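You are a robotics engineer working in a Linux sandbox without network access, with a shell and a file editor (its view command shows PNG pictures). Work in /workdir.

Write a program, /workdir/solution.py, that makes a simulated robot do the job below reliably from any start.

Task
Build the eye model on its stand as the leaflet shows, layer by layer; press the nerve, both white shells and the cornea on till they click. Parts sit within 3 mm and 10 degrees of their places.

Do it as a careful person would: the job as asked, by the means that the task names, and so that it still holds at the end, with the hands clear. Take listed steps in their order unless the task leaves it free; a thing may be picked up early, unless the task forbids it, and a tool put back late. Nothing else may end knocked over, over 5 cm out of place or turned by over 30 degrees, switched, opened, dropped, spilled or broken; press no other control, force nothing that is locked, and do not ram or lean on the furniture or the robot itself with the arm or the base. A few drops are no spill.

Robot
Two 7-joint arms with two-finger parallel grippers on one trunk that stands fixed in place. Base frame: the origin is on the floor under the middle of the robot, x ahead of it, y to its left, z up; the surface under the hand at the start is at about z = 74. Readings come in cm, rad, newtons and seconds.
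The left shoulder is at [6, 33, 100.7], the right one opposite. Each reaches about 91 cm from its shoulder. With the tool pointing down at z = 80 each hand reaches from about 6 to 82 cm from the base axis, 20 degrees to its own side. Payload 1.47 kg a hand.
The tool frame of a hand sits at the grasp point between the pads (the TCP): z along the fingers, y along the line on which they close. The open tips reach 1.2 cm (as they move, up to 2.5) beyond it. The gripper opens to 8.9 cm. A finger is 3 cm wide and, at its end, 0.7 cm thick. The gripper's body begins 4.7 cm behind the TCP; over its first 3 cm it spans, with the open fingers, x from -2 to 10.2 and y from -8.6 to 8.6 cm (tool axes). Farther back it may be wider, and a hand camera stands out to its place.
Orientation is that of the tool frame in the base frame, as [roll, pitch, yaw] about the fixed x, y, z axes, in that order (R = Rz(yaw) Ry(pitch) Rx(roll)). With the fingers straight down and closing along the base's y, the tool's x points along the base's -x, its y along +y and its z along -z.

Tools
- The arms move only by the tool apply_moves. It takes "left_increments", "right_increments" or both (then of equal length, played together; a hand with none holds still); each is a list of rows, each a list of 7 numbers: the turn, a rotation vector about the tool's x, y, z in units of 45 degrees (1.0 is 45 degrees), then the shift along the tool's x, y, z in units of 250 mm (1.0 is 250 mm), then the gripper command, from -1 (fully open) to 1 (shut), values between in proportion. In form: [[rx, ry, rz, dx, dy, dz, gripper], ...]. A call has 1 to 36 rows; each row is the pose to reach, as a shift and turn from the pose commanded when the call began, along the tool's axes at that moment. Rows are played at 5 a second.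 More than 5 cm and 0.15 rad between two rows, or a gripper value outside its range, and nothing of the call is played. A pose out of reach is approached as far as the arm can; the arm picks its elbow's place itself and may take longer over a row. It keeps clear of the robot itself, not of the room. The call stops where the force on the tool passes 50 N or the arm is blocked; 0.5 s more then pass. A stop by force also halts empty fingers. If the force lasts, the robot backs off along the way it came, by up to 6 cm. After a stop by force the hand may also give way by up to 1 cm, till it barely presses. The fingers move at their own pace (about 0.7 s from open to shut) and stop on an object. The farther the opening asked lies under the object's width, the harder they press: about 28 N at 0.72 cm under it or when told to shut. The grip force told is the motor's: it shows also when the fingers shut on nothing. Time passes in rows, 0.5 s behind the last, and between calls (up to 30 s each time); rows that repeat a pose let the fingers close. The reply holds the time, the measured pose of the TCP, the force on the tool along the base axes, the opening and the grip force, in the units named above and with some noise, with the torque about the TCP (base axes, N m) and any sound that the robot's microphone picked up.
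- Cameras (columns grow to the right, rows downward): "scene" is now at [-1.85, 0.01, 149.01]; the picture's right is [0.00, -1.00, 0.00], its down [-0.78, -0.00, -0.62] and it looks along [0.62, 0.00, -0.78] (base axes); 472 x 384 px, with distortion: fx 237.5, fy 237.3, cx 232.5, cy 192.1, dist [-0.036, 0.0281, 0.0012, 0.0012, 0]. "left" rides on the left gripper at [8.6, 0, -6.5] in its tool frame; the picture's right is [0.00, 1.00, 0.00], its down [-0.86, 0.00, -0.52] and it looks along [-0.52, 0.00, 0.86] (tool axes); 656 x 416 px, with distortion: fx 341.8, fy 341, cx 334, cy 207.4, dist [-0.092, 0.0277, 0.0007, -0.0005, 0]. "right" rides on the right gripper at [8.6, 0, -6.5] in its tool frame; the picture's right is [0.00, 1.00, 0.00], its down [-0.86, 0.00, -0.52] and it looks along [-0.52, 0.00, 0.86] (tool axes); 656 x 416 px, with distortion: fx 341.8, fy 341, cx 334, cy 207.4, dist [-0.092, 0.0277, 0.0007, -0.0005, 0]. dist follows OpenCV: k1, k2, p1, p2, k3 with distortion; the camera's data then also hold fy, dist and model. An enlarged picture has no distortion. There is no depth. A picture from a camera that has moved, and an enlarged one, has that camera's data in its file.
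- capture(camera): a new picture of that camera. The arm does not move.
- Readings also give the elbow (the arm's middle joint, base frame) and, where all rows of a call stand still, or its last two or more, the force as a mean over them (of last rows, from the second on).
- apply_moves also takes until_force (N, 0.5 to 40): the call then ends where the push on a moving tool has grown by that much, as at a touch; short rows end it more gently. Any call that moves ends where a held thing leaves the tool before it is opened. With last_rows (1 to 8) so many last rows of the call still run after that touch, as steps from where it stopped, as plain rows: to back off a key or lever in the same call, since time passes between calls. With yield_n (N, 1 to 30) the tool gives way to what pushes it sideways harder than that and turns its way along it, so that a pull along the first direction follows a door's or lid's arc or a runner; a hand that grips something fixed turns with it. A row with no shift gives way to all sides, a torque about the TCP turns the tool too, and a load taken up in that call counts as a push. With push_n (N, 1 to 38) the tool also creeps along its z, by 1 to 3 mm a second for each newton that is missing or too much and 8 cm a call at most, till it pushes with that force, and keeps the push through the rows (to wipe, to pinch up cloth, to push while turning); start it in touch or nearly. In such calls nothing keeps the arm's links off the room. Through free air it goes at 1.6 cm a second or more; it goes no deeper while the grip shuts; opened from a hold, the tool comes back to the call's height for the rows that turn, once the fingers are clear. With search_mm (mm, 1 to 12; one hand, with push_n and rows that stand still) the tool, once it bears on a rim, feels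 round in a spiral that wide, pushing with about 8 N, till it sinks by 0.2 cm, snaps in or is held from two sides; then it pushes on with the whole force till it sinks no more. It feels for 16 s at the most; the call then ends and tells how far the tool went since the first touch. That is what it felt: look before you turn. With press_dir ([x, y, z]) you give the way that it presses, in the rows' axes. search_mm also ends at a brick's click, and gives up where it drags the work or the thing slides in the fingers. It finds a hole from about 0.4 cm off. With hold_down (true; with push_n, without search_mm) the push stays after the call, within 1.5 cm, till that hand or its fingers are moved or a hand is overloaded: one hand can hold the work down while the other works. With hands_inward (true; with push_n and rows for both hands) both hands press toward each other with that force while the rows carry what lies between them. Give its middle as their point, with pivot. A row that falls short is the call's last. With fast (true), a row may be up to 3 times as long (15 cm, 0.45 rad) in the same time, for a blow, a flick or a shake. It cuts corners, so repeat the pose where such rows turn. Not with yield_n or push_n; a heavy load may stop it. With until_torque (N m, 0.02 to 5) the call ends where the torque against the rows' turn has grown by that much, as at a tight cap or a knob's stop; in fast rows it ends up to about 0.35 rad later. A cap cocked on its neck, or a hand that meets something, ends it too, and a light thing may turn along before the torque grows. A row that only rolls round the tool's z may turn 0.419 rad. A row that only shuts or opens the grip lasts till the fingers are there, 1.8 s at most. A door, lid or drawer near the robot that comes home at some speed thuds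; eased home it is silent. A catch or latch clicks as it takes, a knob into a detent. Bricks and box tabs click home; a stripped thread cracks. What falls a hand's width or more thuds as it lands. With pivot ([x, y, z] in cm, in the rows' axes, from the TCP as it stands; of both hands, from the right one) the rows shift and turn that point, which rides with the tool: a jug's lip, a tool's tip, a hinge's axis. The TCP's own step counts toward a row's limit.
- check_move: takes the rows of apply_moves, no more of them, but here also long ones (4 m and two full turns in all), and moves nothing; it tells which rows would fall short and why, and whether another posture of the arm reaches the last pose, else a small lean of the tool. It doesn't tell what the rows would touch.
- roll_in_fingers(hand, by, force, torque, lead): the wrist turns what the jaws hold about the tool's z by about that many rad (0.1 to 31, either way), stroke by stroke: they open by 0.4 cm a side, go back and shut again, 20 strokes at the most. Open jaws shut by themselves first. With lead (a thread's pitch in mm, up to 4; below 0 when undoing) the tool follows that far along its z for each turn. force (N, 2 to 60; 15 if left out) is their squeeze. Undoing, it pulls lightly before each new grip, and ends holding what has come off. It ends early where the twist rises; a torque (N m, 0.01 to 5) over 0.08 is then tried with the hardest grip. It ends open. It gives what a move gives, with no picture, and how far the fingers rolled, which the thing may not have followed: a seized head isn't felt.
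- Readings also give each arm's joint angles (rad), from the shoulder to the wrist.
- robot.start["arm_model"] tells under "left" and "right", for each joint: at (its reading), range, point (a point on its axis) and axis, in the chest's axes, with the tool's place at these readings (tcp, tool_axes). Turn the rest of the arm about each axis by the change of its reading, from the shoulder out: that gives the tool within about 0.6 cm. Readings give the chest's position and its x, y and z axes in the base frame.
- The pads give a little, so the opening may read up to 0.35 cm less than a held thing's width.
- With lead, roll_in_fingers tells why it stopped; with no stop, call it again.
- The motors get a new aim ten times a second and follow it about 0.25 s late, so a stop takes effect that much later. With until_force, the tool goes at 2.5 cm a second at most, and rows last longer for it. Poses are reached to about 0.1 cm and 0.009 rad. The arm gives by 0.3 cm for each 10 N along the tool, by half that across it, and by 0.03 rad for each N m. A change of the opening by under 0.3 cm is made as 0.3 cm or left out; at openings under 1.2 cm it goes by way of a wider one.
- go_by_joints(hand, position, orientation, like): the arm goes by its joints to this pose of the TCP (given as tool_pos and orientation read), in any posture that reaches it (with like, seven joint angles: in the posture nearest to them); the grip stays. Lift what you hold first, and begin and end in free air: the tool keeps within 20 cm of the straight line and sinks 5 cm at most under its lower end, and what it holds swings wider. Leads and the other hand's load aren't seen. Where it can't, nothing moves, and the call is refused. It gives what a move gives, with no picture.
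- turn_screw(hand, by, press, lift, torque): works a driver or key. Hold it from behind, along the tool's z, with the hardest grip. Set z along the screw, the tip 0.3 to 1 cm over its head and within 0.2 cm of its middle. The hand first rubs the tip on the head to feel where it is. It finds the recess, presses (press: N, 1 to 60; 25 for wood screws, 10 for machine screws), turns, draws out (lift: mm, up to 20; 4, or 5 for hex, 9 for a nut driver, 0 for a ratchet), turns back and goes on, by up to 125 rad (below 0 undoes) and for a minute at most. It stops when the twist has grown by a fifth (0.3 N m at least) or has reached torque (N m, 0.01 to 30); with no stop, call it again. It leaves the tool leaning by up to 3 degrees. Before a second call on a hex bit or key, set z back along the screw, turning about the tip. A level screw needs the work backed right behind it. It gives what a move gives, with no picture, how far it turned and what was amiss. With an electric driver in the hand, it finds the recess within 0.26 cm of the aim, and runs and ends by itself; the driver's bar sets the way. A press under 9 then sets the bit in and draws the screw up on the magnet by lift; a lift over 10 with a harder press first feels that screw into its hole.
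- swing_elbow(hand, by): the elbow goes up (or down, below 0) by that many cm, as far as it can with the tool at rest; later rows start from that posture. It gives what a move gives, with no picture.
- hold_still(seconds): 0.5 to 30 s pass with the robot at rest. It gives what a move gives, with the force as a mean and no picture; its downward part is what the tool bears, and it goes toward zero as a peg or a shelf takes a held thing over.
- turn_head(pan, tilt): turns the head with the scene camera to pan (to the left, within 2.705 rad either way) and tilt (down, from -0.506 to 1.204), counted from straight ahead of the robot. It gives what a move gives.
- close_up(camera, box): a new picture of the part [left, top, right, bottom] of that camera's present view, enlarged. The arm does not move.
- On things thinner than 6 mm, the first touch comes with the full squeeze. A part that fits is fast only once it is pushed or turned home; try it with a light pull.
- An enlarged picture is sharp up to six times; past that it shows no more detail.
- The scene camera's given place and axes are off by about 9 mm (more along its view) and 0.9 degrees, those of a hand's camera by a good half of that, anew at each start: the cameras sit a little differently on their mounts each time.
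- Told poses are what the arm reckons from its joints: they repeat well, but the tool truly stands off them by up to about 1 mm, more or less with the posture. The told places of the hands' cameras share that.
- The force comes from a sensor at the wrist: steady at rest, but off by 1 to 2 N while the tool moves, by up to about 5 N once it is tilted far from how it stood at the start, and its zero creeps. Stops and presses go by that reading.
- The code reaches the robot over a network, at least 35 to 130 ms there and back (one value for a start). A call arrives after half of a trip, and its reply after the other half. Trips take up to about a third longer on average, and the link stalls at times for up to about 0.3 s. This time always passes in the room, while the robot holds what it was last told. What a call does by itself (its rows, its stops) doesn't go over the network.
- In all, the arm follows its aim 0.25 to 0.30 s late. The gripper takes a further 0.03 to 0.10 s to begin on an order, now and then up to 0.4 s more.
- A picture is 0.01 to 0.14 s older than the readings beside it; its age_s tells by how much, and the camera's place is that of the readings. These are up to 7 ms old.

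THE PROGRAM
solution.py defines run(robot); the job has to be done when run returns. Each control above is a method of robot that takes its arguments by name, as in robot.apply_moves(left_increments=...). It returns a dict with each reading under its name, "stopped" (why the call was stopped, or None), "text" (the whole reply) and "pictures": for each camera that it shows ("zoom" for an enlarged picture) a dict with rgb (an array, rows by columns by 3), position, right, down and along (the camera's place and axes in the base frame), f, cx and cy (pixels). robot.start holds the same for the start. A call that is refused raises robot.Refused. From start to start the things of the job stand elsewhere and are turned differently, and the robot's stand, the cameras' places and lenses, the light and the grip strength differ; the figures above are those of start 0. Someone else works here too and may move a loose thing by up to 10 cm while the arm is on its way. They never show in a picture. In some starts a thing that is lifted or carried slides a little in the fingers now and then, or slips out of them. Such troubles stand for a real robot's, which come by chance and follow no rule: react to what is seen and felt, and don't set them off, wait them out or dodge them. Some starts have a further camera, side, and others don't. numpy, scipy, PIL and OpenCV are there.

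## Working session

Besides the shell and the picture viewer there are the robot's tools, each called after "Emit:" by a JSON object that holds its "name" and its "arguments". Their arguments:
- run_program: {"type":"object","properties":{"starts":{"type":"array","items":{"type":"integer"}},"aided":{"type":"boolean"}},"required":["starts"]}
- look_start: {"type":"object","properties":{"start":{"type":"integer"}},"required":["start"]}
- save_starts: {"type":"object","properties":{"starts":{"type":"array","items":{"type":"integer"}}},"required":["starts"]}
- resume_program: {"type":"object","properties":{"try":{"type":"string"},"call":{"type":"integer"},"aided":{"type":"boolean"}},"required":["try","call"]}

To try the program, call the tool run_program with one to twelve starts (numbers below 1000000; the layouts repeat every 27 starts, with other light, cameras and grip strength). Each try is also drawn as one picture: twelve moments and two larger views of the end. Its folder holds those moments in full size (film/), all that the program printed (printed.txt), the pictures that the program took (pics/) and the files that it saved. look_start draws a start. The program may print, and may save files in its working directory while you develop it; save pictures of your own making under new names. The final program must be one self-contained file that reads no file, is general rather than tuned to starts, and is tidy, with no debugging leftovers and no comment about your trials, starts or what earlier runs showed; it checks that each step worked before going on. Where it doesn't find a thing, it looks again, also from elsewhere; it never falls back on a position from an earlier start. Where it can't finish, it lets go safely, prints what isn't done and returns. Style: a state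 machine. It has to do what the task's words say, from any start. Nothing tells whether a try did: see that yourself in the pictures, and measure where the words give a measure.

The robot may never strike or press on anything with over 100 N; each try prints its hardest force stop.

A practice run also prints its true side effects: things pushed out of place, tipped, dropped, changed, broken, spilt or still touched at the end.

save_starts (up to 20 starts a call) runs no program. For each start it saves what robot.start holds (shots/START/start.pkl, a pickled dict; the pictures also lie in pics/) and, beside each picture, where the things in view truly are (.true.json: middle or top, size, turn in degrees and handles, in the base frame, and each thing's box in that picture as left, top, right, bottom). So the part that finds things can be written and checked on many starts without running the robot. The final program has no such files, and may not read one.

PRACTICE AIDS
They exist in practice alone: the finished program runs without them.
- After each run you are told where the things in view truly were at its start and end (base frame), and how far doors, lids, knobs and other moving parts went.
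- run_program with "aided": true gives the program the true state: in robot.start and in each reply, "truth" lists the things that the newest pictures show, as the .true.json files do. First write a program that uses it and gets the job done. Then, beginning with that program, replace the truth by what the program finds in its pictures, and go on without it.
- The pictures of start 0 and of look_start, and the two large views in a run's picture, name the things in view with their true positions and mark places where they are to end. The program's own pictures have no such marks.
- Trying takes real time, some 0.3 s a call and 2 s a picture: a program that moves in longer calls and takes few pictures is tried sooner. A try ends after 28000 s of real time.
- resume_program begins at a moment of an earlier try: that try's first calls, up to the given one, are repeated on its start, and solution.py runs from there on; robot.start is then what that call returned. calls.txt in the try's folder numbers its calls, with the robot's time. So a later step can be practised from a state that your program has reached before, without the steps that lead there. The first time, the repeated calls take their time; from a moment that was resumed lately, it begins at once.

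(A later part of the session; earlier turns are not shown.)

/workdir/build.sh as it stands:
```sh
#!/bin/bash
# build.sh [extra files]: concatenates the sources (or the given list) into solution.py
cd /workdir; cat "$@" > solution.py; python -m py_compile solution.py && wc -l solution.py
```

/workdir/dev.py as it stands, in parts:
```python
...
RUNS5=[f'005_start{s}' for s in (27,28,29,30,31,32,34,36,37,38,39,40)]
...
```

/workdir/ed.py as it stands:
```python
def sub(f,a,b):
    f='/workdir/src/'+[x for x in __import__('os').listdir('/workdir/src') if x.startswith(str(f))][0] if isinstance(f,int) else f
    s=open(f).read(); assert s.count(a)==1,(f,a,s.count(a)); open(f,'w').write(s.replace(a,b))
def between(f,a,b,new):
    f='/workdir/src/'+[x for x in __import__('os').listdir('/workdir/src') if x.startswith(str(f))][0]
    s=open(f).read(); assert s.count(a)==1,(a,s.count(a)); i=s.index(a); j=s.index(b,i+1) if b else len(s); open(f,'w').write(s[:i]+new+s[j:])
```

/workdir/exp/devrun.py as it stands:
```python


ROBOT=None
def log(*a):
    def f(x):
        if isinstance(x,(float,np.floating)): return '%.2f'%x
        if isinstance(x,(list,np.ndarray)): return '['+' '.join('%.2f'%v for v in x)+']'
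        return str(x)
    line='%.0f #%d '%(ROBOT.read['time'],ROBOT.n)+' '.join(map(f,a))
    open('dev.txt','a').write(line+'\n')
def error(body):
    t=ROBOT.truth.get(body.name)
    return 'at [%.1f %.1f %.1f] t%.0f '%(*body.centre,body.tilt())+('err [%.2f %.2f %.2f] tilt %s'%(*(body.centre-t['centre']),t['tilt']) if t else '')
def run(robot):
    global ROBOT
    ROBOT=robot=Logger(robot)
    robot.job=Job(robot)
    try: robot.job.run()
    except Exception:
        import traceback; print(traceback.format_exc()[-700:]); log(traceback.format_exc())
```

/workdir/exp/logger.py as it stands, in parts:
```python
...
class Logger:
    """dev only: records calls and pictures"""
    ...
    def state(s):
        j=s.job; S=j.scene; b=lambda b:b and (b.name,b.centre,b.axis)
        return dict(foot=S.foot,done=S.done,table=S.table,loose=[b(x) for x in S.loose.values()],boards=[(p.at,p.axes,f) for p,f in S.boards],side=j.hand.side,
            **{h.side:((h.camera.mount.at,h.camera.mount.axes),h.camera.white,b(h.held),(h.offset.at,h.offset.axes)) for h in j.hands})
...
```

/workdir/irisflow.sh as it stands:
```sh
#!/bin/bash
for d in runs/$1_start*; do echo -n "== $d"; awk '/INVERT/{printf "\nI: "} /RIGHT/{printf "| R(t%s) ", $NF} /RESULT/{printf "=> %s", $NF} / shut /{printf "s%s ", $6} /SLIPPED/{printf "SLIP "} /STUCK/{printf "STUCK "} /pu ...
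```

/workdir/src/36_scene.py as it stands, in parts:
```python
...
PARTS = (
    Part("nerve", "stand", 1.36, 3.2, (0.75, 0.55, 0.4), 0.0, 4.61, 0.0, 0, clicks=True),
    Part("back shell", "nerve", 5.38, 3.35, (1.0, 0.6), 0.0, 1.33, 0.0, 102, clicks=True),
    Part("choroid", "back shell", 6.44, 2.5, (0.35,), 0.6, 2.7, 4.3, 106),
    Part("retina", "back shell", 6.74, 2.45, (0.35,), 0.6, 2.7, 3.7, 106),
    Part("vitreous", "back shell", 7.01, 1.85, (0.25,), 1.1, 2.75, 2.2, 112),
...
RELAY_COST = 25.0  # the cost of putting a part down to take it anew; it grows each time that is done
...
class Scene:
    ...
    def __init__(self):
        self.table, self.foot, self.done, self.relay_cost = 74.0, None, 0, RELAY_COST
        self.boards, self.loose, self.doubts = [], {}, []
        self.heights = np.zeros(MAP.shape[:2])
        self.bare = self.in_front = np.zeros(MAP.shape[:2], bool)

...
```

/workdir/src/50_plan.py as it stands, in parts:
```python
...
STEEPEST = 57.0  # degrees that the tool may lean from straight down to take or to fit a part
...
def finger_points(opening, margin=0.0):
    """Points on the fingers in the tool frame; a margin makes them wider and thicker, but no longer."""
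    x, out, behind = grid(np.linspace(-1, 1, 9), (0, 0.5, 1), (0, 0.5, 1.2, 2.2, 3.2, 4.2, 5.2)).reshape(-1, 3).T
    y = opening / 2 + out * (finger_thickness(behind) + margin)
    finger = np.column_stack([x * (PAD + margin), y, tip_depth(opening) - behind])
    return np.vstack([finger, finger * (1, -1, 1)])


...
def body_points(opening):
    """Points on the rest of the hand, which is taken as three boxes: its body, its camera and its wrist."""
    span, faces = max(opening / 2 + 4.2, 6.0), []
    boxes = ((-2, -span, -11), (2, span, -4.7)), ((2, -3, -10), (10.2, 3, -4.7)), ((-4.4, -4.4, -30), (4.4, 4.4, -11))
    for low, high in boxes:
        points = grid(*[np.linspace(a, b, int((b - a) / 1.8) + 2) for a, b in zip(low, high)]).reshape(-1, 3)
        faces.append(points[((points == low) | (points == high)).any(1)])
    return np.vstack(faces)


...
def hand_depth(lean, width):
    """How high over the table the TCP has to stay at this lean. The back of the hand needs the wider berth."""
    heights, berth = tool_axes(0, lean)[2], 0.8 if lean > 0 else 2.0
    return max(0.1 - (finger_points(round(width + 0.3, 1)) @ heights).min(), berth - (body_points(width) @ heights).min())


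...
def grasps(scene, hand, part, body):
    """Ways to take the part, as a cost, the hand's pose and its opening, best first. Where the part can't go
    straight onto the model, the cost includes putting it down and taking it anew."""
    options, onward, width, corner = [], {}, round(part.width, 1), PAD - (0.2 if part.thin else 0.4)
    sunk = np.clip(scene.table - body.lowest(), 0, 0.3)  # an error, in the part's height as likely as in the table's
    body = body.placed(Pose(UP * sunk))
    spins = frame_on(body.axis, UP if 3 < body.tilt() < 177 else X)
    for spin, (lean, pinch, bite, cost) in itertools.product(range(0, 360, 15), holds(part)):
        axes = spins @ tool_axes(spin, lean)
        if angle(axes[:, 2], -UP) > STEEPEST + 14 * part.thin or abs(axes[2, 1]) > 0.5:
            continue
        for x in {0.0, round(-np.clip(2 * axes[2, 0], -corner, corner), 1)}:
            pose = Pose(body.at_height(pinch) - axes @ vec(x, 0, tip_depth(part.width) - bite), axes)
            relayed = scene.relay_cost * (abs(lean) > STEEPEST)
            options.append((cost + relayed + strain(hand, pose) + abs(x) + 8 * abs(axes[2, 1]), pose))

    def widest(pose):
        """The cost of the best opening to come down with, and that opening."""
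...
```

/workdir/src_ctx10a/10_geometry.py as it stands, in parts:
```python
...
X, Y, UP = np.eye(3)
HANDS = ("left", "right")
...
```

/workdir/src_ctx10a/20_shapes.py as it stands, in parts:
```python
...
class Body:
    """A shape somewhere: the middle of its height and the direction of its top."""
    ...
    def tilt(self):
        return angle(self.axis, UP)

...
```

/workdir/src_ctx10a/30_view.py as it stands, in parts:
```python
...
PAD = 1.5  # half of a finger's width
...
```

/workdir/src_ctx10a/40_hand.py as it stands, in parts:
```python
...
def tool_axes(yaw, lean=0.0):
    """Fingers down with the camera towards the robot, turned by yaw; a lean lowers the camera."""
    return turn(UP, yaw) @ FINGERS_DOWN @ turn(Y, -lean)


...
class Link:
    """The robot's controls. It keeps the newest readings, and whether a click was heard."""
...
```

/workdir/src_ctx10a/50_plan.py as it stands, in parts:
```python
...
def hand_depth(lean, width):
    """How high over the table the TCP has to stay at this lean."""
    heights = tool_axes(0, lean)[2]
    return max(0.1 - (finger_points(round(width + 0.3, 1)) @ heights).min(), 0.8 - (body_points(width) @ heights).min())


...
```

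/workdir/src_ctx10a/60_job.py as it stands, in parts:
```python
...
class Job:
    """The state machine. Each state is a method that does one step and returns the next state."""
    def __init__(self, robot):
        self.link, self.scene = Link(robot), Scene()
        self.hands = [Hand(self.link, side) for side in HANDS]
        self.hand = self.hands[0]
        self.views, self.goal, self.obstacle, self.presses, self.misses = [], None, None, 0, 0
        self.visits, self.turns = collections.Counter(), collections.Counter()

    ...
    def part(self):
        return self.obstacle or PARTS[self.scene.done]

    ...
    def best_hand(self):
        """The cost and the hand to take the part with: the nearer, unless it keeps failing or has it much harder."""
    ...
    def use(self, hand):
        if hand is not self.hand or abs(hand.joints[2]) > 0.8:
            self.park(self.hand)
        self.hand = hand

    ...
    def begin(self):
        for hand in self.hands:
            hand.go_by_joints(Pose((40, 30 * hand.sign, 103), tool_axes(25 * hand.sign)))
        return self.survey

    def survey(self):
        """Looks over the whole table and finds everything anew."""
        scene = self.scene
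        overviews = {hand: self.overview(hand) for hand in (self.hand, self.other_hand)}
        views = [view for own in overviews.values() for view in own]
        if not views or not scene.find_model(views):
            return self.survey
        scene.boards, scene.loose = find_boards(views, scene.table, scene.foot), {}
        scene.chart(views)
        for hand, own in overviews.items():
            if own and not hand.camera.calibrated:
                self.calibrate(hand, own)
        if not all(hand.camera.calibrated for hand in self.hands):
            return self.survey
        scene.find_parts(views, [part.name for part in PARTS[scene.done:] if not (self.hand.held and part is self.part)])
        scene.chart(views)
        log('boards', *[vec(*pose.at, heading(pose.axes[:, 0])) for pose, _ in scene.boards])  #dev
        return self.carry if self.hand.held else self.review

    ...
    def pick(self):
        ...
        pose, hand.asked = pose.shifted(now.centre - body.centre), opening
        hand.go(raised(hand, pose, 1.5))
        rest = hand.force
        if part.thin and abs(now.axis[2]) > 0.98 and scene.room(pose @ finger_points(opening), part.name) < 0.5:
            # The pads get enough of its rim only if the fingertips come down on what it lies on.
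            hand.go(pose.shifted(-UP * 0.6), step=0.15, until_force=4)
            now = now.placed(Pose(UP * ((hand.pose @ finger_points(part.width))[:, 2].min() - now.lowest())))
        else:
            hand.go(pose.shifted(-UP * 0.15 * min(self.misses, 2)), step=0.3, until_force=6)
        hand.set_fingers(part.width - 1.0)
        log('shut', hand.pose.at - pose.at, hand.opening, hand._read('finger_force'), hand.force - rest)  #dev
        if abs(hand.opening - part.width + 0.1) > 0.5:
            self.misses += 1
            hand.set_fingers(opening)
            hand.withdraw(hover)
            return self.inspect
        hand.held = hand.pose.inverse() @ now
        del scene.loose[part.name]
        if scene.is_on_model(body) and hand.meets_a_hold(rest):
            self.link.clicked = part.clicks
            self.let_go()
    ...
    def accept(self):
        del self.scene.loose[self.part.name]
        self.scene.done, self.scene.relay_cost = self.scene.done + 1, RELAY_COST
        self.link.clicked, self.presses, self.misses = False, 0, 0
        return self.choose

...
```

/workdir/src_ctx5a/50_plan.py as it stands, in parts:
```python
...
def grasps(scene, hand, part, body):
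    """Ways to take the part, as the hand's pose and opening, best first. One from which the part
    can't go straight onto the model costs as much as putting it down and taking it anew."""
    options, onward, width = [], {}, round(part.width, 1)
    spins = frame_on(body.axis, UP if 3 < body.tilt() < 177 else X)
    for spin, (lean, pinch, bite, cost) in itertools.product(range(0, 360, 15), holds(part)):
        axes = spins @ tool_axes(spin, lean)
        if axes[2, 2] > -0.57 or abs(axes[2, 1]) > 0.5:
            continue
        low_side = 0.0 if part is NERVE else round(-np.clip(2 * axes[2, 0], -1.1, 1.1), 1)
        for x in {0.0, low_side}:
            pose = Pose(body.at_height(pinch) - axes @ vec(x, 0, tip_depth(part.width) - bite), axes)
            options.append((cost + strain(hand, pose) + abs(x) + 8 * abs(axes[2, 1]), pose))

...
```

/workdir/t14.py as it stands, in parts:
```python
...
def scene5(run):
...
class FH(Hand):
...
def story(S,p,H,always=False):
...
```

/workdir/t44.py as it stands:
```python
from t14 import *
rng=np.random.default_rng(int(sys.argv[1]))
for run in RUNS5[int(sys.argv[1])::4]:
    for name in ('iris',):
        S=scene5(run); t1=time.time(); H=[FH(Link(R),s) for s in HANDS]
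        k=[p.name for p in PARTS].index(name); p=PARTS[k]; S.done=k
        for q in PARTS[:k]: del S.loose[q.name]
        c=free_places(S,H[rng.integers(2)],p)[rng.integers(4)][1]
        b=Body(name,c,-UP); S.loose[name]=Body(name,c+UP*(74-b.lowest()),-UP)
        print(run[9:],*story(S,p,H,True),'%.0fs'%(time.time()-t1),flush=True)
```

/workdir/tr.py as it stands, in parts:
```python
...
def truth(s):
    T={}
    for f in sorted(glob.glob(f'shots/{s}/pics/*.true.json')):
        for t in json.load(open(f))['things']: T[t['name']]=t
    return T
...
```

View /tmp/back.png

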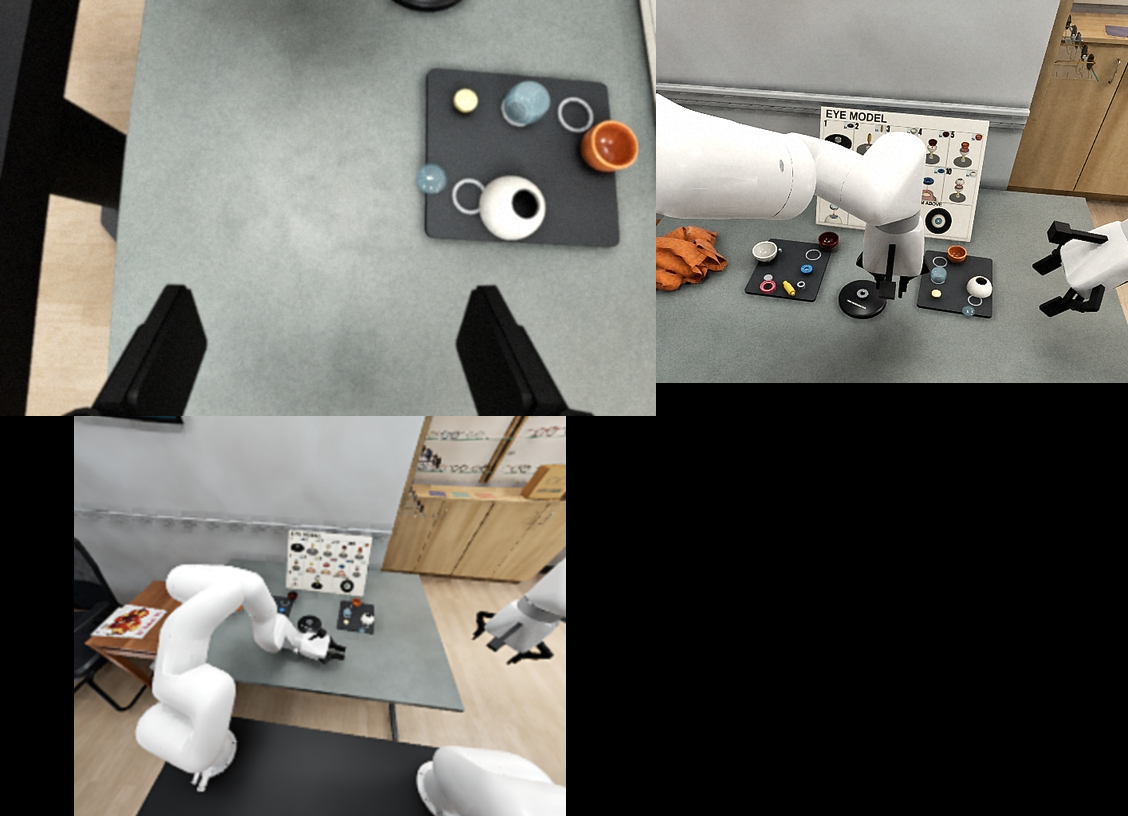

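```bash
cd /workdir && python - <<'E'
from ed import *
sub(50,'''    """How high over the table the TCP has to stay at this lean. The back of the hand needs the wider berth."""
    heights, berth = tool_axes(0, lean)[2], 0.8 if lean > 0 else 2.0
    return max(0.1 - (finger_points(round(width + 0.3, 1)) @ heights).min(), berth - (body_points(width) @ heights).min())
''','''    """How high over the table the TCP has to stay at this lean."""
    heights = tool_axes(0, lean)[2]
    return max(0.1 - (finger_points(round(width + 0.3, 1)) @ heights).min(), 0.8 - (body_points(width) @ heights).min())
''')
sub(50,"((-4.4, -4.4, -30), (4.4, 4.4, -11))","((-4.6, -4.4, -30), (4.4, 4.4, -8.1))")
sub(50,'''    options, onward, width, corner = [], {}, round(part.width, 1), PAD - (0.2 if part.thin else 0.4)
''','''    options, onward, width = [], {}, round(part.width, 1)
    corner, steepest = (PAD - 0.1, 72.0) if part.thin and body.tilt() > 165 else (PAD - 0.4, STEEPEST)
''')
sub(50,"> STEEPEST + 14 * part.thin or","> steepest or")
E
./build.sh src/*.py exp/logger.py exp/devrun.py; sed -n 30,70p t14.py; cat dev.py | head -30; (timeout 500 python t44.py 0 & timeout 500 python t44.py 1 & timeout 500 python t44.py 2; wait); nproc
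```

```text
2001 solution.py
            if g2 and g2[0]<gain: g,h=g2,far
        if not g: o.append('NONE'); break
        h.at=g[1]; h.op=p.width; h.held=held=g[1].inverse()@b; del S.loose[p.name]; pl=next(placements(S,h,p,held),None)
        lean=lambda q:'%+.0f@%.0f'%(-angle(q.axes[:,2],-UP)*np.sign(q.axes[2,0]),heading(q.axes[:,2]))
        o.append('%s t%.0f c%.0f %s'%(h.side[0],b.tilt(),g[0],lean(g[1])))
        if pl and pl[0]<30:
            o.append('place c%.0f %s'%(pl[0],lean(pl[1])))
            if not always and k==0 and g[0]<12 and p is not NERVE: o=[]
            break
        pd=next(put_downs(S,h,p),None)
        if not pd: o.append('NOPUT'); break
        n=pd[1]@held; o.append('put c%.0f %s t%.0f d%.1f (%.0f %.0f);'%(pd[0],lean(pd[1]),n.tilt(),n.lowest()-74,*n.centre[:2])); S.loose[p.name]=settle(p,n)
    S.loose.pop(p.name,None)
    for h in H: h.held=None
    return o and [p.name[:4]+':']+o
if __name__=='__main__':
  for run in RUNS5[int(sys.argv[1])::2]:
    S=scene5(run); t1=time.time(); H=[FH(Link(R),s) for s in HANDS]; o=[]
    for p in PARTS: o+=story(S,p,H); S.done+=1
    print(run[9:],*o,'%.0fs'%(time.time()-t1),flush=True)
import glob,pickle,sys,time
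for _f in sorted(glob.glob('/workdir/src/*.py')): exec(compile(open(_f).read(),_f,'exec'))
from showlog import tile
log=lambda *a:None; error=lambda b:""
np.set_printoptions(suppress=True,linewidth=200,precision=2)
NAMES={'model stand':'stand','choroid cup':'choroid','retina cup':'retina','vitreous body':'vitreous','model lens':'lens','ciliary ring':'ring','iris disc':'iris','optic nerve':'nerve','back sclera shell':'back shell','front sclera shell':'front shell','cornea':'cornea'}
def entries(run):
    with open(f'/workdir/runs/{run}/log.pkl','rb') as f:
        while True:
            try: yield pickle.load(f)
            except (EOFError,pickle.UnpicklingError): return
def load(run):
    cams={h:Camera() for h in HANDS}; views=[]; T={}
    for e in entries(run):
        r=e['reply']
        for t in r.get('truth') or []: T.setdefault(NAMES.get(t['name'],t['name']),t)
        if e['call'] in('capture','close_up'):
            h=e['kw']['camera']; d=r['pictures'][h if e['call']=='capture' else 'zoom']
            v=View(d,cams[h],e['read'][h+'_opening']); v.rgb=d['rgb']; v.tag=e['tag']; v.side=h; v.n=e['n']; v.wide=e['call']=='capture'; v.truth={NAMES.get(t['name'],t['name']):t for t in r.get('truth') or []}; views.append(v)
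    return views,cams,T
def draw(v,bodies,k=1,cols=((0,255,0),(255,0,255),(0,255,255),(255,255,0))):
    im=cv2.resize(v.rgb,None,fx=k,fy=k,interpolation=cv2.INTER_CUBIC)
    for i,b in enumerate(bodies):
        P=b.edges(v.eye,.15)[0] if hasattr(b,'edges') else b
        for u in (v.project(P)+.5)*k-.5: cv2.circle(im,(int(u[0]*16),int(u[1]*16)),18,cols[i%len(cols)],-1,cv2.LINE_AA,4)
    return im
RUNS5=[f'005_start{s}' for s in (27,28,29,30,31,32,34,36,37,38,39,40)]
def load5(run):
    views,cams,T=load(run); M=pickle.load(open('/workdir/mounts5.pkl','rb'))
    for h in HANDS: cams[h].mount=Pose(*M[run,h])
29 iris: r t180 c81 -70@-75 put c34 +35@-135 t75 d0.6 (56 -30); r t0 c16 -0@0 place c2 -0@0 12s
28 iris: l t180 c79 -70@60 put c33 +35@45 t75 d0.6 (48 6); l t0 c17 -0@0 place c2 -0@0 16s
27 iris: r t180 c86 -70@105 put c40 +35@-30 t75 d0.6 (45 7); l t0 c16 -0@0 place c2 -0@0 17s
34 iris: l t180 c79 -70@60 put c33 +35@45 t75 d0.6 (50 10); r t0 c16 -0@0 place c2 -0@0 19s
32 iris: l t180 c77 -70@-120 put c39 +35@-135 t75 d0.6 (59 10); l t0 c17 -0@0 place c2 -0@0 16s
31 iris: l t180 c79 -70@45 put c33 +35@45 t75 d0.6 (47 5); l t0 c17 -0@0 place c2 -0@0 19s
39 iris: l t180 c76 -70@-105 put c37 +35@60 t75 d0.6 (64 17); l t0 c16 -0@0 place c2 -0@0 17s
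38 iris: l t180 c79 -70@45 put c34 +35@45 t75 d0.6 (45 5); l t0 c17 -0@0 place c2 -0@0 16s
37 iris: r t180 c79 -70@-45 put c39 +35@-165 t75 d0.6 (56 -28); r t0 c17 -0@0 place c2 -0@0 14s
2
```

```bash
cd /workdir && cat > t45.py <<'E'
from t14 import *
import dev, t14
old=sys.argv[1]=='old'
if old:
    src=open('src/50_plan.py').read().replace("((-4.6, -4.4, -30), (4.4, 4.4, -8.1))","((-4.4, -4.4, -30), (4.4, 4.4, -11))")
    exec(src,dev.__dict__); t14.__dict__.update({k:v for k,v in dev.__dict__.items() if not k.startswith('__')})
for run in RUNS5:
    S=scene5(run); t1=time.time(); H=[FH(Link(R),s) for s in HANDS]; o=[]
    for p in PARTS: o+=story(S,p,H); S.done+=1
    print(run[9:],*o,flush=True)
E
(timeout 560 python t45.py old > /tmp/o.txt & timeout 560 python t45.py new > /tmp/n.txt; wait); diff /tmp/o.txt /tmp/n.txt | cut -c1-700; wc -l /tmp/o.txt /tmp/n.txt
```

```text
1c1
< 27 nerv: l t90 c27 +0@145 put c23 -0@0 t90 d0.0 (63 2); l t90 c20 -45@-120 place c9 +45@30
---
> 27 nerv: l t90 c27 +0@145 put c35 -0@0 t90 d0.0 (74 34); l t90 c21 -50@-90 place c5 +40@30
3c3
< 29 nerv: l t90 c28 +0@174 put c18 -0@0 t90 d0.0 (61 14); l t90 c21 -45@-120 place c11 +45@50 reti: r t38 c30 -22@1 put c9 -60@120 t0 d0.0 (55 -24); r t0 c3 -0@0 place c3 -0@0
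---
> 29 nerv: l t90 c28 +0@174 put c21 -0@0 t90 d0.0 (42 24); l t90 c16 -55@-135 place c5 +35@50 reti: r t38 c30 -22@1 put c9 -60@120 t0 d0.0 (55 -24); r t0 c3 -0@0 place c3 -0@0
6,7c6,7
< 32 nerv: l t90 c29 -0@-20 put c22 -0@0 t90 d0.0 (60 9); l t90 c20 -45@-120 place c9 +45@40
< 34 nerv: l t90 c27 +0@30 put c15 -0@0 t90 d0.0 (50 8); l t90 c16 -55@-150 place c4 +35@20 back: l t45 c19 +10@8 place c7 +55@40
---
> 32 nerv: l t90 c29 -0@-20 put c29 -0@0 t90 d0.0 (41 34); l t90 c19 -45@-105 place c9 +45@40
> 34 nerv: l t90 c27 +0@30 put c15 -0@0 t90 d0.0 (50 8); l t90 c16 -50@-150 place c5 +40@20 back: l t45 c19 +10@8 place c7 +55@40
10,12c10,12
< 38 nerv: l t89 c46 -34@-63 put c22 -35@-150 t90 d0.0 (45 8); l t90 c16 -55@-150 place c5 +35@40
< 39 nerv: l t90 c26 +0@20 put c23 -0@0 t90 d0.0 (61 16); l t90 c19 -50@-105 place c5 +40@50 fron: r t0 c17 +0@44 place c0 -0@0
< 40 nerv: l t114 c27 -19@-84 put c16 +5@45 t90 d-0.0 (51 24); l t90 c16 -55@-135 place c4 +35@30
---
> 38 nerv: l t89 c46 -34@-63 put c22 -35@-150 t90 d0.0 (45 8); l t90 c17 -55@-150 place c5 +35@30
> 39 nerv: l t90 c26 +0@20 put c31 -10@75 t80 d0.0 (61 16); l t90 c20 -45@-105 place c10 +45@50 fron: r t0 c17 +0@44 place c0 -0@0
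> 40 nerv: l t114 c27 -19@-84 put c16 +5@45 t90 d-0.0 (51 24); l t90 c16 -50@-135 place c5 +40@40
  12 /tmp/o.txt
  12 /tmp/n.txt
  24 total
```

```bash
cd /workdir && cat > exp/irisflip.py <<'E'
# dev only: turns the iris upside down (by mistaking its faces on purpose), then lets the program right it
class Enough(Exception): pass
def drive(job,part):
    job.obstacle=part; job.visits.clear(); job.turns.clear()
    if part.name not in job.scene.loose: job.obstacle=None; job.survey(); return False
    c,h=job.best_hand(); job.use(h); state=job.inspect; n=0
    while state.__name__ not in ('choose','review') and n<9:
        log('>',state.__name__,job.hand.side); n+=1; job.visits[0,state.__name__]+=1
        if job.misses>=4 or ROBOT.n>420: raise Enough
        if state.__name__=='pick' and job.scene.loose[part.name].tilt()<35: return True
        try: state=state()
        except Slipped: state=job.recover
        except (Stuck,ROBOT.Refused) as e: log('STUCK',repr(e)[:200]); state=job.regroup
    job.misses=0
    return False
def run(robot):
    global ROBOT,streaked_side_up
    ROBOT=robot=Logger(robot); job=robot.job=Job(robot); s0=streaked_side_up
    def wrong(*a):
        b=s0(*a); b.axis=-b.axis; return b
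    try:
        job.begin(); job.survey(); p=PARTS[7]
        for k in range(4):
            streaked_side_up=s0 if k%2 else wrong
            if p.name in job.scene.loose:
                b=job.scene.loose[p.name]; job.scene.loose[p.name]=Body(b.name,b.centre,-UP)
            log('INVERT',p.name)
            for a in range(4):
                log('RIGHT',p.name,a,'true tilt',ROBOT.truth[p.name]['tilt'])
                if drive(job,p): break
            log('RESULT',p.name,a,'true tilt',ROBOT.truth[p.name]['tilt'])
    except Enough: log('RESULT gave up')
    except Exception:
        import traceback; print(traceback.format_exc()[-700:]); log(traceback.format_exc())
E
./build.sh src/*.py exp/logger.py exp/devrun.py exp/irisflip.py
```

```text
2035 solution.py
```

Emit:
{"name": "run_program", "arguments": {"starts": [1013,1017,1020,1021], "aided": true}}

```text
start 1013: the program ran to its end; ended at 278 s after 152 calls; force stops 0; side effects: none; picture: runs/033_start1013/film.png
truly, at the start (base frame, cm): model stand middle [58.1, 1.0, 75.2], turned 112.0 degrees; choroid cup middle [59.1, 15.1, 75.8], turned 87.0 degrees; retina cup middle [75.9, -9.8, 76.2], turned -72.0 degrees; vitreous body middle [66.7, -14.6, 76.3], turned -102.0 degrees; model lens middle [60.5, -12.2, 76.0], turned -90.0 degrees; ciliary ring middle [59.8, 23.2, 75.3], turned 161.0 degrees; iris disc middle [68.3, 17.0, 75.8], turned -83.0 degrees; optic nerve middle [68.5, 28.2, 75.6], turned -71.0 degrees; back sclera shell middle [76.5, 29.7, 76.5], turned -20.0 degrees; front sclera shell middle [76.6, -25.2, 75.8], turned 169.0 degrees; cornea middle [58.3, -20.7, 75.5], turned 110.0 degrees; right model board middle [66.7, -16.7, 74.8], turned -90.0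 degrees; left model board middle [68.8, 21.6, 74.9], turned -83.0 degrees; orange t-shirt middle [65.2, 48.7, 76.8], its own corners (two of the hem, then the upper outer ends) [[58.9, 50.5, 74.2], [61.7, 41.8, 74.2], [64.8, 39.1, 74.1], [60.8, 57.0, 74.1]], the middle of its top edge [75.1, 46.6, 74.2], 20% lying open
truly, at the end (base frame, cm): model stand middle [58.1, 1.0, 75.2], turned 112.0 degrees; choroid cup middle [59.1, 15.1, 75.8], turned 88.0 degrees; retina cup middle [75.9, -9.8, 76.2], turned -72.0 degrees; vitreous body middle [66.7, -14.6, 76.3], turned -102.0 degrees; model lens middle [60.5, -12.2, 76.0], turned -90.0 degrees; ciliary ring middle [59.8, 23.2, 75.3], turned 161.0 degrees; iris disc middle [53.5, 21.6, 74.2], turned -123.0 degrees; front sclera shell middle [76.6, -25.2, 75.8], turned 169.0 degrees; left model board middle [68.8, 21.6, 74.9], turned -83.0 degrees; orange t-shirt middle [65.2, 48.7, 76.8], its own corners (two of the hem, then the upper outer ends) [[58.9, 50.5, 74.2], [61.7, 41.8, 74.2], [64.8, 39.1, 74.1], [60.8, 57.0, 74.1]], the middle of its top edge [75.1, 46.6, 74.2], 20% lying open; right model board middle [66.7, -16.7, 74.8], turned -90.0 degrees; eye model leaflet middle [91.4, -2.6, 87.3], turned -89.0 degrees

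start 1017: the program ran to its end; ended at 352 s after 182 calls; force stops 0; side effects: none; picture: runs/033_start1017/film.png
truly, at the start (base frame, cm): model stand middle [51.0, -7.1, 75.2], turned 2.0 degrees; choroid cup middle [60.7, 5.6, 76.2], turned -97.0 degrees; retina cup middle [65.0, -20.8, 76.3], turned 46.0 degrees; vitreous body middle [62.2, -28.9, 76.2], turned 90.0 degrees; model lens middle [50.6, -21.4, 76.0], turned -90.0 degrees; ciliary ring middle [53.6, 12.0, 75.3], turned 111.0 degrees; iris disc middle [54.8, 6.3, 75.8], turned -97.0 degrees; optic nerve middle [49.8, 1.5, 75.1], turned -138.0 degrees; back sclera shell middle [64.4, 17.1, 76.5], turned 84.0 degrees; front sclera shell middle [52.5, -34.5, 76.1], turned 107.0 degrees; cornea middle [49.7, -27.5, 75.5], turned -57.0 degrees; right model board middle [56.9, -25.8, 74.8], turned -90.0 degrees; left model board middle [56.4, 10.7, 74.9], turned -97.0 degrees; orange t-shirt middle [55.2, 38.7, 76.8], its own corners (two of the hem, then the upper outer ends) [[48.9, 40.5, 74.2], [51.8, 31.8, 74.2], [54.8, 29.1, 74.1], [50.8, 46.9, 74.1]], the middle of its top edge [65.2, 36.6, 74.2], 20% lying open; eye model leaflet middle [82.2, -14.1, 87.3], turned -91.0 degrees
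truly, at the end (base frame, cm): model stand middle [51.0, -7.1, 75.2], turned 2.0 degrees; choroid cup middle [60.8, 5.6, 76.2], turned -97.0 degrees; retina cup middle [65.0, -20.8, 76.3], turned 46.0 degrees; vitreous body middle [62.2, -28.9, 76.2], turned 90.0 degrees; model lens middle [50.6, -21.4, 76.0], turned -90.0 degrees; ciliary ring middle [53.6, 12.0, 75.3], turned 111.0 degrees; iris disc middle [38.6, 4.3, 74.2], turned 59.0 degrees; optic nerve middle [49.5, 1.4, 75.1], turned -154.0 degrees; back sclera shell middle [64.4, 17.1, 76.5], turned 84.0 degrees; front sclera shell middle [52.5, -34.5, 76.1], turned 107.0 degrees; cornea middle [49.7, -27.5, 75.5], turned -57.0 degrees; left model board middle [56.4, 10.7, 74.9], turned -97.0 degrees; right model board middle [56.9, -25.8, 74.8], turned -90.0 degrees; orange t-shirt middle [55.2, 38.7, 76.8], its own corners (two of the hem, then the upper outer ends) [[48.9, 40.5, 74.2], [51.8, 31.8, 74.2], [54.8, 29.1, 74.1], [50.8, 46.9, 74.1]], the middle of its top edge [65.2, 36.6, 74.2], 20% lying open

start 1020: the program ran to its end; ended at 333 s after 190 calls; force stops 0; side effects: none; picture: runs/033_start1020/film.png
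truly, at the start (base frame, cm): model stand middle [49.9, 2.4, 75.2], turned 96.0 degrees; choroid cup middle [46.2, 21.5, 75.8], turned -118.0 degrees; retina cup middle [65.4, -13.7, 76.2], turned 19.0 degrees; vitreous body middle [59.0, -14.1, 76.2], turned 175.0 degrees; model lens middle [50.5, -12.2, 76.0], turned -90.0 degrees; ciliary ring middle [46.9, 13.8, 75.1], turned 168.0 degrees; iris disc middle [55.4, 16.7, 75.8], turned -94.0 degrees; optic nerve middle [48.7, 27.3, 75.6], turned 5.0 degrees; back sclera shell middle [61.3, 27.5, 76.5], turned 44.0 degrees; front sclera shell middle [66.6, -25.6, 75.8], turned 10.0 degrees; cornea middle [52.9, -7.5, 75.2], turned 119.0 degrees; left model board middle [56.7, 21.1, 74.9], turned -94.0 degrees; orange t-shirt middle [55.2, 48.7, 76.8], its own corners (two of the hem, then the upper outer ends) [[48.9, 50.5, 74.2], [51.7, 41.8, 74.2], [54.8, 39.1, 74.1], [50.8, 56.9, 74.1]], the middle of its top edge [65.1, 46.6, 74.2], 20% lying open; right model board middle [56.7, -16.7, 74.8], turned -90.0 degrees; eye model leaflet middle [81.7, 13.9, 87.3], turned -98.0 degrees
truly, at the end (base frame, cm): model stand middle [49.9, 2.4, 75.2], turned 96.0 degrees; choroid cup middle [46.3, 21.6, 75.8], turned -119.0 degrees; retina cup middle [65.4, -13.7, 76.2], turned 19.0 degrees; vitreous body middle [59.0, -14.1, 76.2], turned 175.0 degrees; model lens middle [50.5, -12.2, 76.0], turned -90.0 degrees; ciliary ring middle [46.9, 13.8, 75.1], turned 168.0 degrees; iris disc middle [37.7, -0.8, 74.2], turned 119.0 degrees; optic nerve middle [48.7, 27.3, 75.6], turned 5.0 degrees; back sclera shell middle [61.3, 27.5, 76.5], turned 44.0 degrees; front sclera shell middle [66.5, -25.5, 75.8], turned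 10.0 degrees; cornea middle [52.9, -7.6, 75.2], turned 118.0 degrees; right model board middle [56.7, -16.7, 74.8], turned -90.0 degrees; orange t-shirt middle [55.2, 48.7, 76.8], its own corners (two of the hem, then the upper outer ends) [[48.9, 50.5, 74.2], [51.7, 41.8, 74.2], [54.8, 39.1, 74.1], [50.8, 56.9, 74.1]], the middle of its top edge [65.1, 46.6, 74.2], 20% lying open; left model board middle [56.7, 21.1, 74.9], turned -94.0 degrees

start 1021: the program ran to its end; ended at 269 s after 146 calls; force stops 0; side effects: none; picture: runs/033_start1021/film.png
truly, at the start (base frame, cm): model stand middle [59.0, -10.0, 75.2], turned -13.0 degrees; choroid cup middle [70.1, 4.8, 76.2], turned -99.0 degrees; retina cup middle [73.4, -23.0, 76.2], turned -92.0 degrees; vitreous body middle [66.8, -20.6, 76.3], turned -174.0 degrees; model lens middle [61.8, -22.5, 76.0], turned -92.0 degrees; iris disc middle [64.1, 5.8, 75.8], turned -99.0 degrees; optic nerve middle [68.7, 12.6, 75.6], turned 179.0 degrees; back sclera shell middle [72.0, 19.7, 75.8], turned 62.0 degrees; front sclera shell middle [69.1, -35.4, 76.1], turned 154.0 degrees; cornea middle [64.7, -27.1, 75.5], turned 144.0 degrees; right model board middle [67.8, -27.2, 74.8], turned -92.0 degrees; orange t-shirt middle [65.2, 38.7, 76.8], its own corners (two of the hem, then the upper outer ends) [[58.9, 40.5, 74.2], [61.8, 31.8, 74.2], [64.8, 29.1, 74.1], [60.8, 47.0, 74.1]], the middle of its top edge [75.2, 36.6, 74.2], 20% lying open
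truly, at the end (base frame, cm): model stand middle [59.0, -10.0, 75.2], turned -13.0 degrees; choroid cup middle [70.1, 4.8, 76.2], turned -99.0 degrees; retina cup middle [73.4, -23.0, 76.2], turned -92.0 degrees; vitreous body middle [66.8, -20.6, 76.3], turned -174.0 degrees; model lens middle [61.8, -22.5, 76.0], turned -92.0 degrees; iris disc middle [45.9, 2.6, 74.2], turned -60.0 degrees; optic nerve middle [68.6, 12.4, 75.6], turned -100.0 degrees; back sclera shell middle [72.0, 19.7, 75.8], turned 62.0 degrees; front sclera shell middle [69.1, -35.4, 76.1], turned 154.0 degrees; cornea middle [64.7, -27.1, 75.5], turned 144.0 degrees; left model board middle [65.8, 10.1, 74.9], turned -99.0 degrees; right model board middle [67.8, -27.2, 74.8], turned -92.0 degrees; orange t-shirt middle [65.2, 38.7, 76.8], its own corners (two of the hem, then the upper outer ends) [[58.9, 40.5, 74.2], [61.8, 31.8, 74.2], [64.8, 29.1, 74.1], [60.8, 47.0, 74.1]], the middle of its top edge [75.2, 36.6, 74.2], 20% lying open
```

```bash
cd /workdir; ./irisflow.sh 033
```

```text
== runs/033_start1013
I: | R(t0) i(-1.00,t0) s-0.20 put(z0.28 d0.40) | R(t90) i(-0.01,t90) s-0.03 put(z0.83 d0.26) | R(t180) i(1.00,t180) => 180
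I: | R(t180) i(-1.00,t180) s0.04 i(-1.00,t180) s0.11 i(-1.00,t180) s0.08 i(-1.00,t180) s0.03 => up

== runs/033_start1017
I: | R(t0) i(-1.00,t0) s1.12 i(-1.00,t0) s-0.17 put(z0.25 d0.26) | R(t180) i(1.00,t180) => 180
I: | R(t180) i(-1.00,t180) s-0.27 put(z0.28 d0.45) | R(t0) i(1.00,t0) => 0
I: | R(t0) i(-1.00,t0) s-0.01 put(z0.30 d0.54) | R(t180) i(1.00,t180) => 180
I: | R(t180) i(-1.00,t180) s-0.37 put(z0.27 d0.47) | R(t0) i(1.00,t0) => 0

== runs/033_start1020
I: | R(t0) i(-1.00,t0) s-0.14 put(z0.30 d1.41) | R(t180) i(1.00,t180) => 180
I: | R(t180) i(-1.00,t180) s-0.22 put(z0.29 d0.51) | R(t0) i(1.00,t0) => 0
I: | R(t0) i(-1.00,t0) s0.23 i(-1.00,t0) s0.06 put(z0.27 d0.50) | R(t90) i(0.00,t90) s0.04 put(z0.91 d0.06) | R(t180) i(1.00,t180) => 180
I: | R(t180) i(-1.00,t180) s-0.21 put(z0.30 d0.53) | R(t0) i(1.00,t0) => 0

== runs/033_start1021
I: | R(t0) i(-1.00,t0) s-0.20 put(z0.26 d0.21) | R(t105) i(1.00,t105) => 105
I: | R(t105) i(-1.00,t105) s-0.29 put(z0.24 d0.59) | R(t0) i(1.00,t0) => 0
I: | R(t0) i(-1.00,t0) s-0.30 put(z0.29 d0.52) | R(t180) i(1.00,t180) => 180
I: | R(t180) i(-1.00,t180) s-0.34 put(z0.24 d0.60) | R(t0) i(1.00,t0) => 0
```

```bash
cd /workdir && grep -hE "grasp|shut" runs/033_start10*/dev.txt | awk '/grasp/{g=$0} /shut/{print g; print "      ",$0}' | cut -c1-140
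```

```text
89 #47 grasp 57.27 [0.11 0.00 2.44] [0.57 0.00 0.82] [0.01 0.60 -0.80] 117.77 4.20 [0.63 1.10 -0.33 0.90 -0.29 1.46 -1.06]
       97 #51 shut [-0.02 -0.02 -0.20] 2.75 27.70 [-0.50 -0.20 2.80]
121 #68 grasp 24.45 [-1.06 0.00 2.31] [-0.77 -0.00 -0.64] [0.32 0.60 -0.73] 253.77 4.20 [0.81 0.40 -0.31 2.13 -0.88 0.87 1.88]
       126 #72 shut [0.00 -0.03 -0.03] 2.72 27.00 [0.00 0.00 0.00]
167 #96 grasp 68.02 [-1.59 0.00 2.35] [-0.94 0.00 0.34] [0.01 -0.93 -0.37] 73.47 4.20 [-0.58 0.63 0.38 2.07 1.03 1.18 -2.59]
       172 #100 shut [0.07 0.04 0.04] 1.76 0.80 [0.20 -0.10 2.70]
196 #112 grasp 79.39 [-1.59 0.00 2.15] [-0.94 -0.00 0.34] [0.25 0.92 -0.32] 296.73 4.20 [0.94 0.79 -0.27 1.78 -0.88 1.43 2.54]
       202 #116 shut [-0.01 -0.04 0.11] 1.73 0.00 [0.10 -0.30 0.10]
231 #129 grasp 79.65 [-1.59 0.00 2.35] [-0.94 -0.00 0.34] [0.25 0.92 -0.31] 296.84 4.20 [0.96 0.80 -0.30 1.78 -0.87 1.42 2.54]
       238 #133 shut [-0.05 -0.07 0.08] 1.76 0.10 [0.00 0.10 0.20]
267 #146 grasp 79.57 [-1.59 0.00 2.35] [-0.94 -0.00 0.34] [0.25 0.92 -0.31] 296.81 4.20 [0.98 0.80 -0.31 1.78 -0.85 1.41 2.53]
       274 #150 shut [0.00 -0.02 0.03] 1.73 0.10 [0.00 -0.30 -0.10]
95 #48 grasp 70.00 [0.11 0.00 2.44] [0.57 0.00 0.82] [-0.14 -0.53 -0.84] 267.81 4.20 [0.48 0.50 -0.21 1.90 0.88 0.95 0.99]
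       100 #52 shut [0.03 0.00 1.12] 1.77 0.00 [0.10 0.10 -0.30]
126 #64 grasp 63.75 [0.11 -0.00 2.44] [0.57 0.00 0.82] [-0.55 -0.14 -0.82] 214.95 4.20 [0.44 0.95 -0.18 1.07 0.44 1.66 0.48]
       133 #68 shut [-0.01 -0.02 -0.17] 2.73 27.20 [-0.70 -0.40 2.80]
193 #96 grasp 76.58 [-1.59 0.00 2.35] [-0.94 -0.00 0.34] [0.25 -0.91 -0.35] 319.14 4.20 [1.41 1.03 -0.40 1.35 -0.44 1.74 2.47]
       200 #100 shut [-0.03 0.03 -0.27] 2.75 27.30 [0.00 -0.10 0.20]
255 #128 grasp 80.73 [-1.65 0.00 2.37] [-0.94 -0.00 0.34] [0.67 0.67 -0.33] 297.81 4.20 [1.25 0.64 0.01 2.01 -1.01 1.49 2.71]
       261 #132 shut [-0.05 -0.02 -0.01] 2.81 26.90 [0.10 0.10 0.20]
317 #160 grasp 74.09 [-1.59 0.00 2.35] [-0.94 -0.00 0.34] [0.24 -0.90 -0.35] 318.68 4.20 [1.29 0.88 -0.22 1.55 -0.56 1.72 2.59]
       324 #164 shut [-0.03 -0.03 -0.37] 2.81 27.30 [0.30 -0.30 -0.10]
89 #47 grasp 68.56 [0.11 0.00 2.44] [0.57 -0.00 0.82] [-0.55 -0.11 -0.83] 207.40 4.20 [0.35 0.88 -0.23 1.21 0.36 1.65 0.34]
       96 #51 shut [0.04 -0.04 -0.14] 2.73 26.80 [-0.80 -2.00 3.10]
154 #79 grasp 75.11 [-1.59 0.00 2.35] [-0.94 0.00 0.34] [0.67 -0.66 -0.34] 297.68 4.20 [1.22 0.63 0.04 2.02 -1.02 1.49 2.72]
       162 #83 shut [-0.01 -0.01 -0.22] 2.73 26.40 [-0.10 -0.20 -0.20]
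207 #107 grasp 76.47 [-1.59 0.00 2.35] [-0.94 0.00 0.34] [-0.67 0.66 -0.35] 61.84 4.20 [-0.14 0.76 0.50 1.93 0.73 1.29 -2.50]
       214 #111 shut [0.05 -0.06 0.23] 1.73 0.10 [-0.80 0.30 0.10]
231 #122 grasp 76.34 [-1.59 -0.00 2.35] [-0.94 -0.00 0.34] [-0.66 0.66 -0.36] 61.64 4.20 [-0.17 0.77 0.54 1.93 0.70 1.27 -2.48]
       238 #126 shut [0.02 0.04 0.06] 2.67 25.80 [-0.10 0.10 0.40]
259 #143 grasp 15.13 [-1.07 -0.00 2.32] [-0.57 0.00 -0.82] [-0.71 0.41 -0.58] 51.32 4.20 [0.20 0.63 0.22 1.81 0.61 1.40 -2.53]
       264 #147 shut [-0.00 -0.01 0.04] 2.83 27.10 [-0.10 -0.10 0.00]
306 #171 grasp 74.64 [-1.59 -0.00 2.35] [-0.94 0.00 0.34] [0.67 -0.66 -0.34] 298.35 4.20 [1.58 0.73 -0.36 1.91 -0.81 1.36 2.56]
       313 #175 shut [-0.05 -0.03 -0.21] 2.75 26.40 [-0.10 0.00 0.20]
101 #47 grasp 56.10 [0.11 -0.00 2.44] [0.57 -0.00 0.82] [0.49 0.30 -0.82] 68.07 4.20 [0.84 0.63 -0.30 1.77 -0.70 0.62 -1.45]
       109 #51 shut [-0.01 -0.12 -0.20] 2.83 27.60 [0.40 -1.60 2.70]
153 #74 grasp 70.50 [-1.60 0.00 2.35] [-0.94 -0.00 0.34] [-0.46 -0.80 -0.37] 70.79 4.20 [-0.30 0.78 0.61 1.93 0.79 1.12 -2.43]
       160 #78 shut [0.00 0.03 -0.29] 2.83 27.50 [-0.20 0.00 0.30]
199 #101 grasp 74.86 [-1.60 0.00 2.35] [-0.94 0.00 0.34] [-0.47 -0.81 -0.35] 69.79 4.20 [-0.05 0.72 0.29 1.90 0.98 1.31 -2.56]
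       206 #105 shut [-0.01 0.04 -0.30] 2.79 27.70 [-0.20 0.10 0.40]
245 #128 grasp 70.32 [-1.60 0.00 2.35] [-0.94 0.00 0.34] [-0.46 -0.80 -0.37] 70.21 4.20 [0.19 0.68 0.02 1.90 1.10 1.41 -2.60]
       253 #132 shut [0.00 -0.06 -0.34] 2.83 27.20 [-0.20 0.40 2.60]
```

```bash
cd /workdir && python - <<'E'
from ed import *
sub(50,'''    options, onward, width = [], {}, round(part.width, 1)
    corner, steepest = (PAD - 0.1, 72.0) if part.thin and body.tilt() > 165 else (PAD - 0.4, STEEPEST)
''','''    options, onward, width, corner, steepest = [], {}, round(part.width, 1), PAD - 0.4, STEEPEST
    if part.thin and body.tilt() > 172:  # it is turned over from a hand that lies as flat as its back allows
        body, corner, steepest = Body(body.name, body.centre, -UP), PAD - 0.1, 67 if scene.misses else 72
''')
sub(36,'''        self.table, self.foot, self.done, self.relay_cost = 74.0, None, 0, RELAY_COST
''','''        self.table, self.foot, self.done, self.relay_cost, self.misses = 74.0, None, 0, RELAY_COST, 0
''')
sub(60,"self.views, self.goal, self.obstacle, self.presses, self.misses = [], None, None, 0, 0","self.views, self.goal, self.obstacle, self.presses = [], None, None, 0")
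sub(60,"min(self.misses, 2)","min(scene.misses, 2)")
sub(60,"            self.misses += 1","            scene.misses += 1")
sub(60,'''        del self.scene.loose[self.part.name]
        self.scene.done, self.scene.relay_cost = self.scene.done + 1, RELAY_COST
        self.link.clicked, self.presses, self.misses = False, 0, 0
''','''        scene = self.scene
        del scene.loose[self.part.name]
        scene.done, scene.relay_cost, scene.misses = scene.done + 1, RELAY_COST, 0
        self.link.clicked, self.presses = False, 0
''')
E
grep -n "misses" src/*.py; sed -i 's/job.misses/job.scene.misses/g' exp/irisflip.py; sed -i 's/for k in range(4):/for k in range(4):\n            job.scene.misses=int(k==3)/' exp/irisflip.py; sed -i 's/^    job.scene.misses=0$//' exp/irisflip.py; ./build.sh src/*.py exp/logger.py exp/devrun.py exp/irisflip.py; sed -e 's/S.done=k/S.done=k; S.misses=1/' t44.py > t46.py; (timeout 500 python t44.py 0 & timeout 500 python t46.py 0; wait)
```

```text
src/36_scene.py:40:        self.table, self.foot, self.done, self.relay_cost, self.misses = 74.0, None, 0, RELAY_COST, 0
src/50_plan.py:204:        body, corner, steepest = Body(body.name, body.centre, -UP), PAD - 0.1, 67 if scene.misses else 72
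src/60_job.py:274:            hand.go(pose.shifted(-UP * 0.15 * min(scene.misses, 2)), step=0.3, until_force=6)
src/60_job.py:278:            scene.misses += 1
src/60_job.py:430:        scene.done, scene.relay_cost, scene.misses = scene.done + 1, RELAY_COST, 0
2038 solution.py
27 iris: r t180 c86 -70@105 put c40 +35@-30 t75 d0.6 (45 7); l t0 c16 -0@0 place c2 -0@0 11s
27 iris: l t180 c95 -65@-120 put c60 +40@45 t75 d1.6 (45 7); l t0 c16 -0@0 place c2 -0@0 12s
31 iris: l t180 c79 -70@45 put c33 +35@45 t75 d0.6 (47 5); l t0 c17 -0@0 place c2 -0@0 11s
31 iris: l t180 c90 -65@45 put c54 +40@45 t75 d1.6 (47 5); l t0 c17 -0@0 place c2 -0@0 11s
37 iris: r t180 c79 -70@-45 put c39 +35@-165 t75 d0.6 (56 -28); r t0 c17 -0@0 place c2 -0@0 10s
37 iris: r t180 c90 -65@-45 put c60 +40@-150 t75 d1.6 (56 -28); r t0 c17 -0@0 place c2 -0@0 10s
```

```bash
cd /workdir && sed -i 's/int(k==3)/int(k>=2)/' exp/irisflip.py && ./build.sh src/*.py exp/logger.py exp/devrun.py exp/irisflip.py
```

```text
2038 solution.py
```

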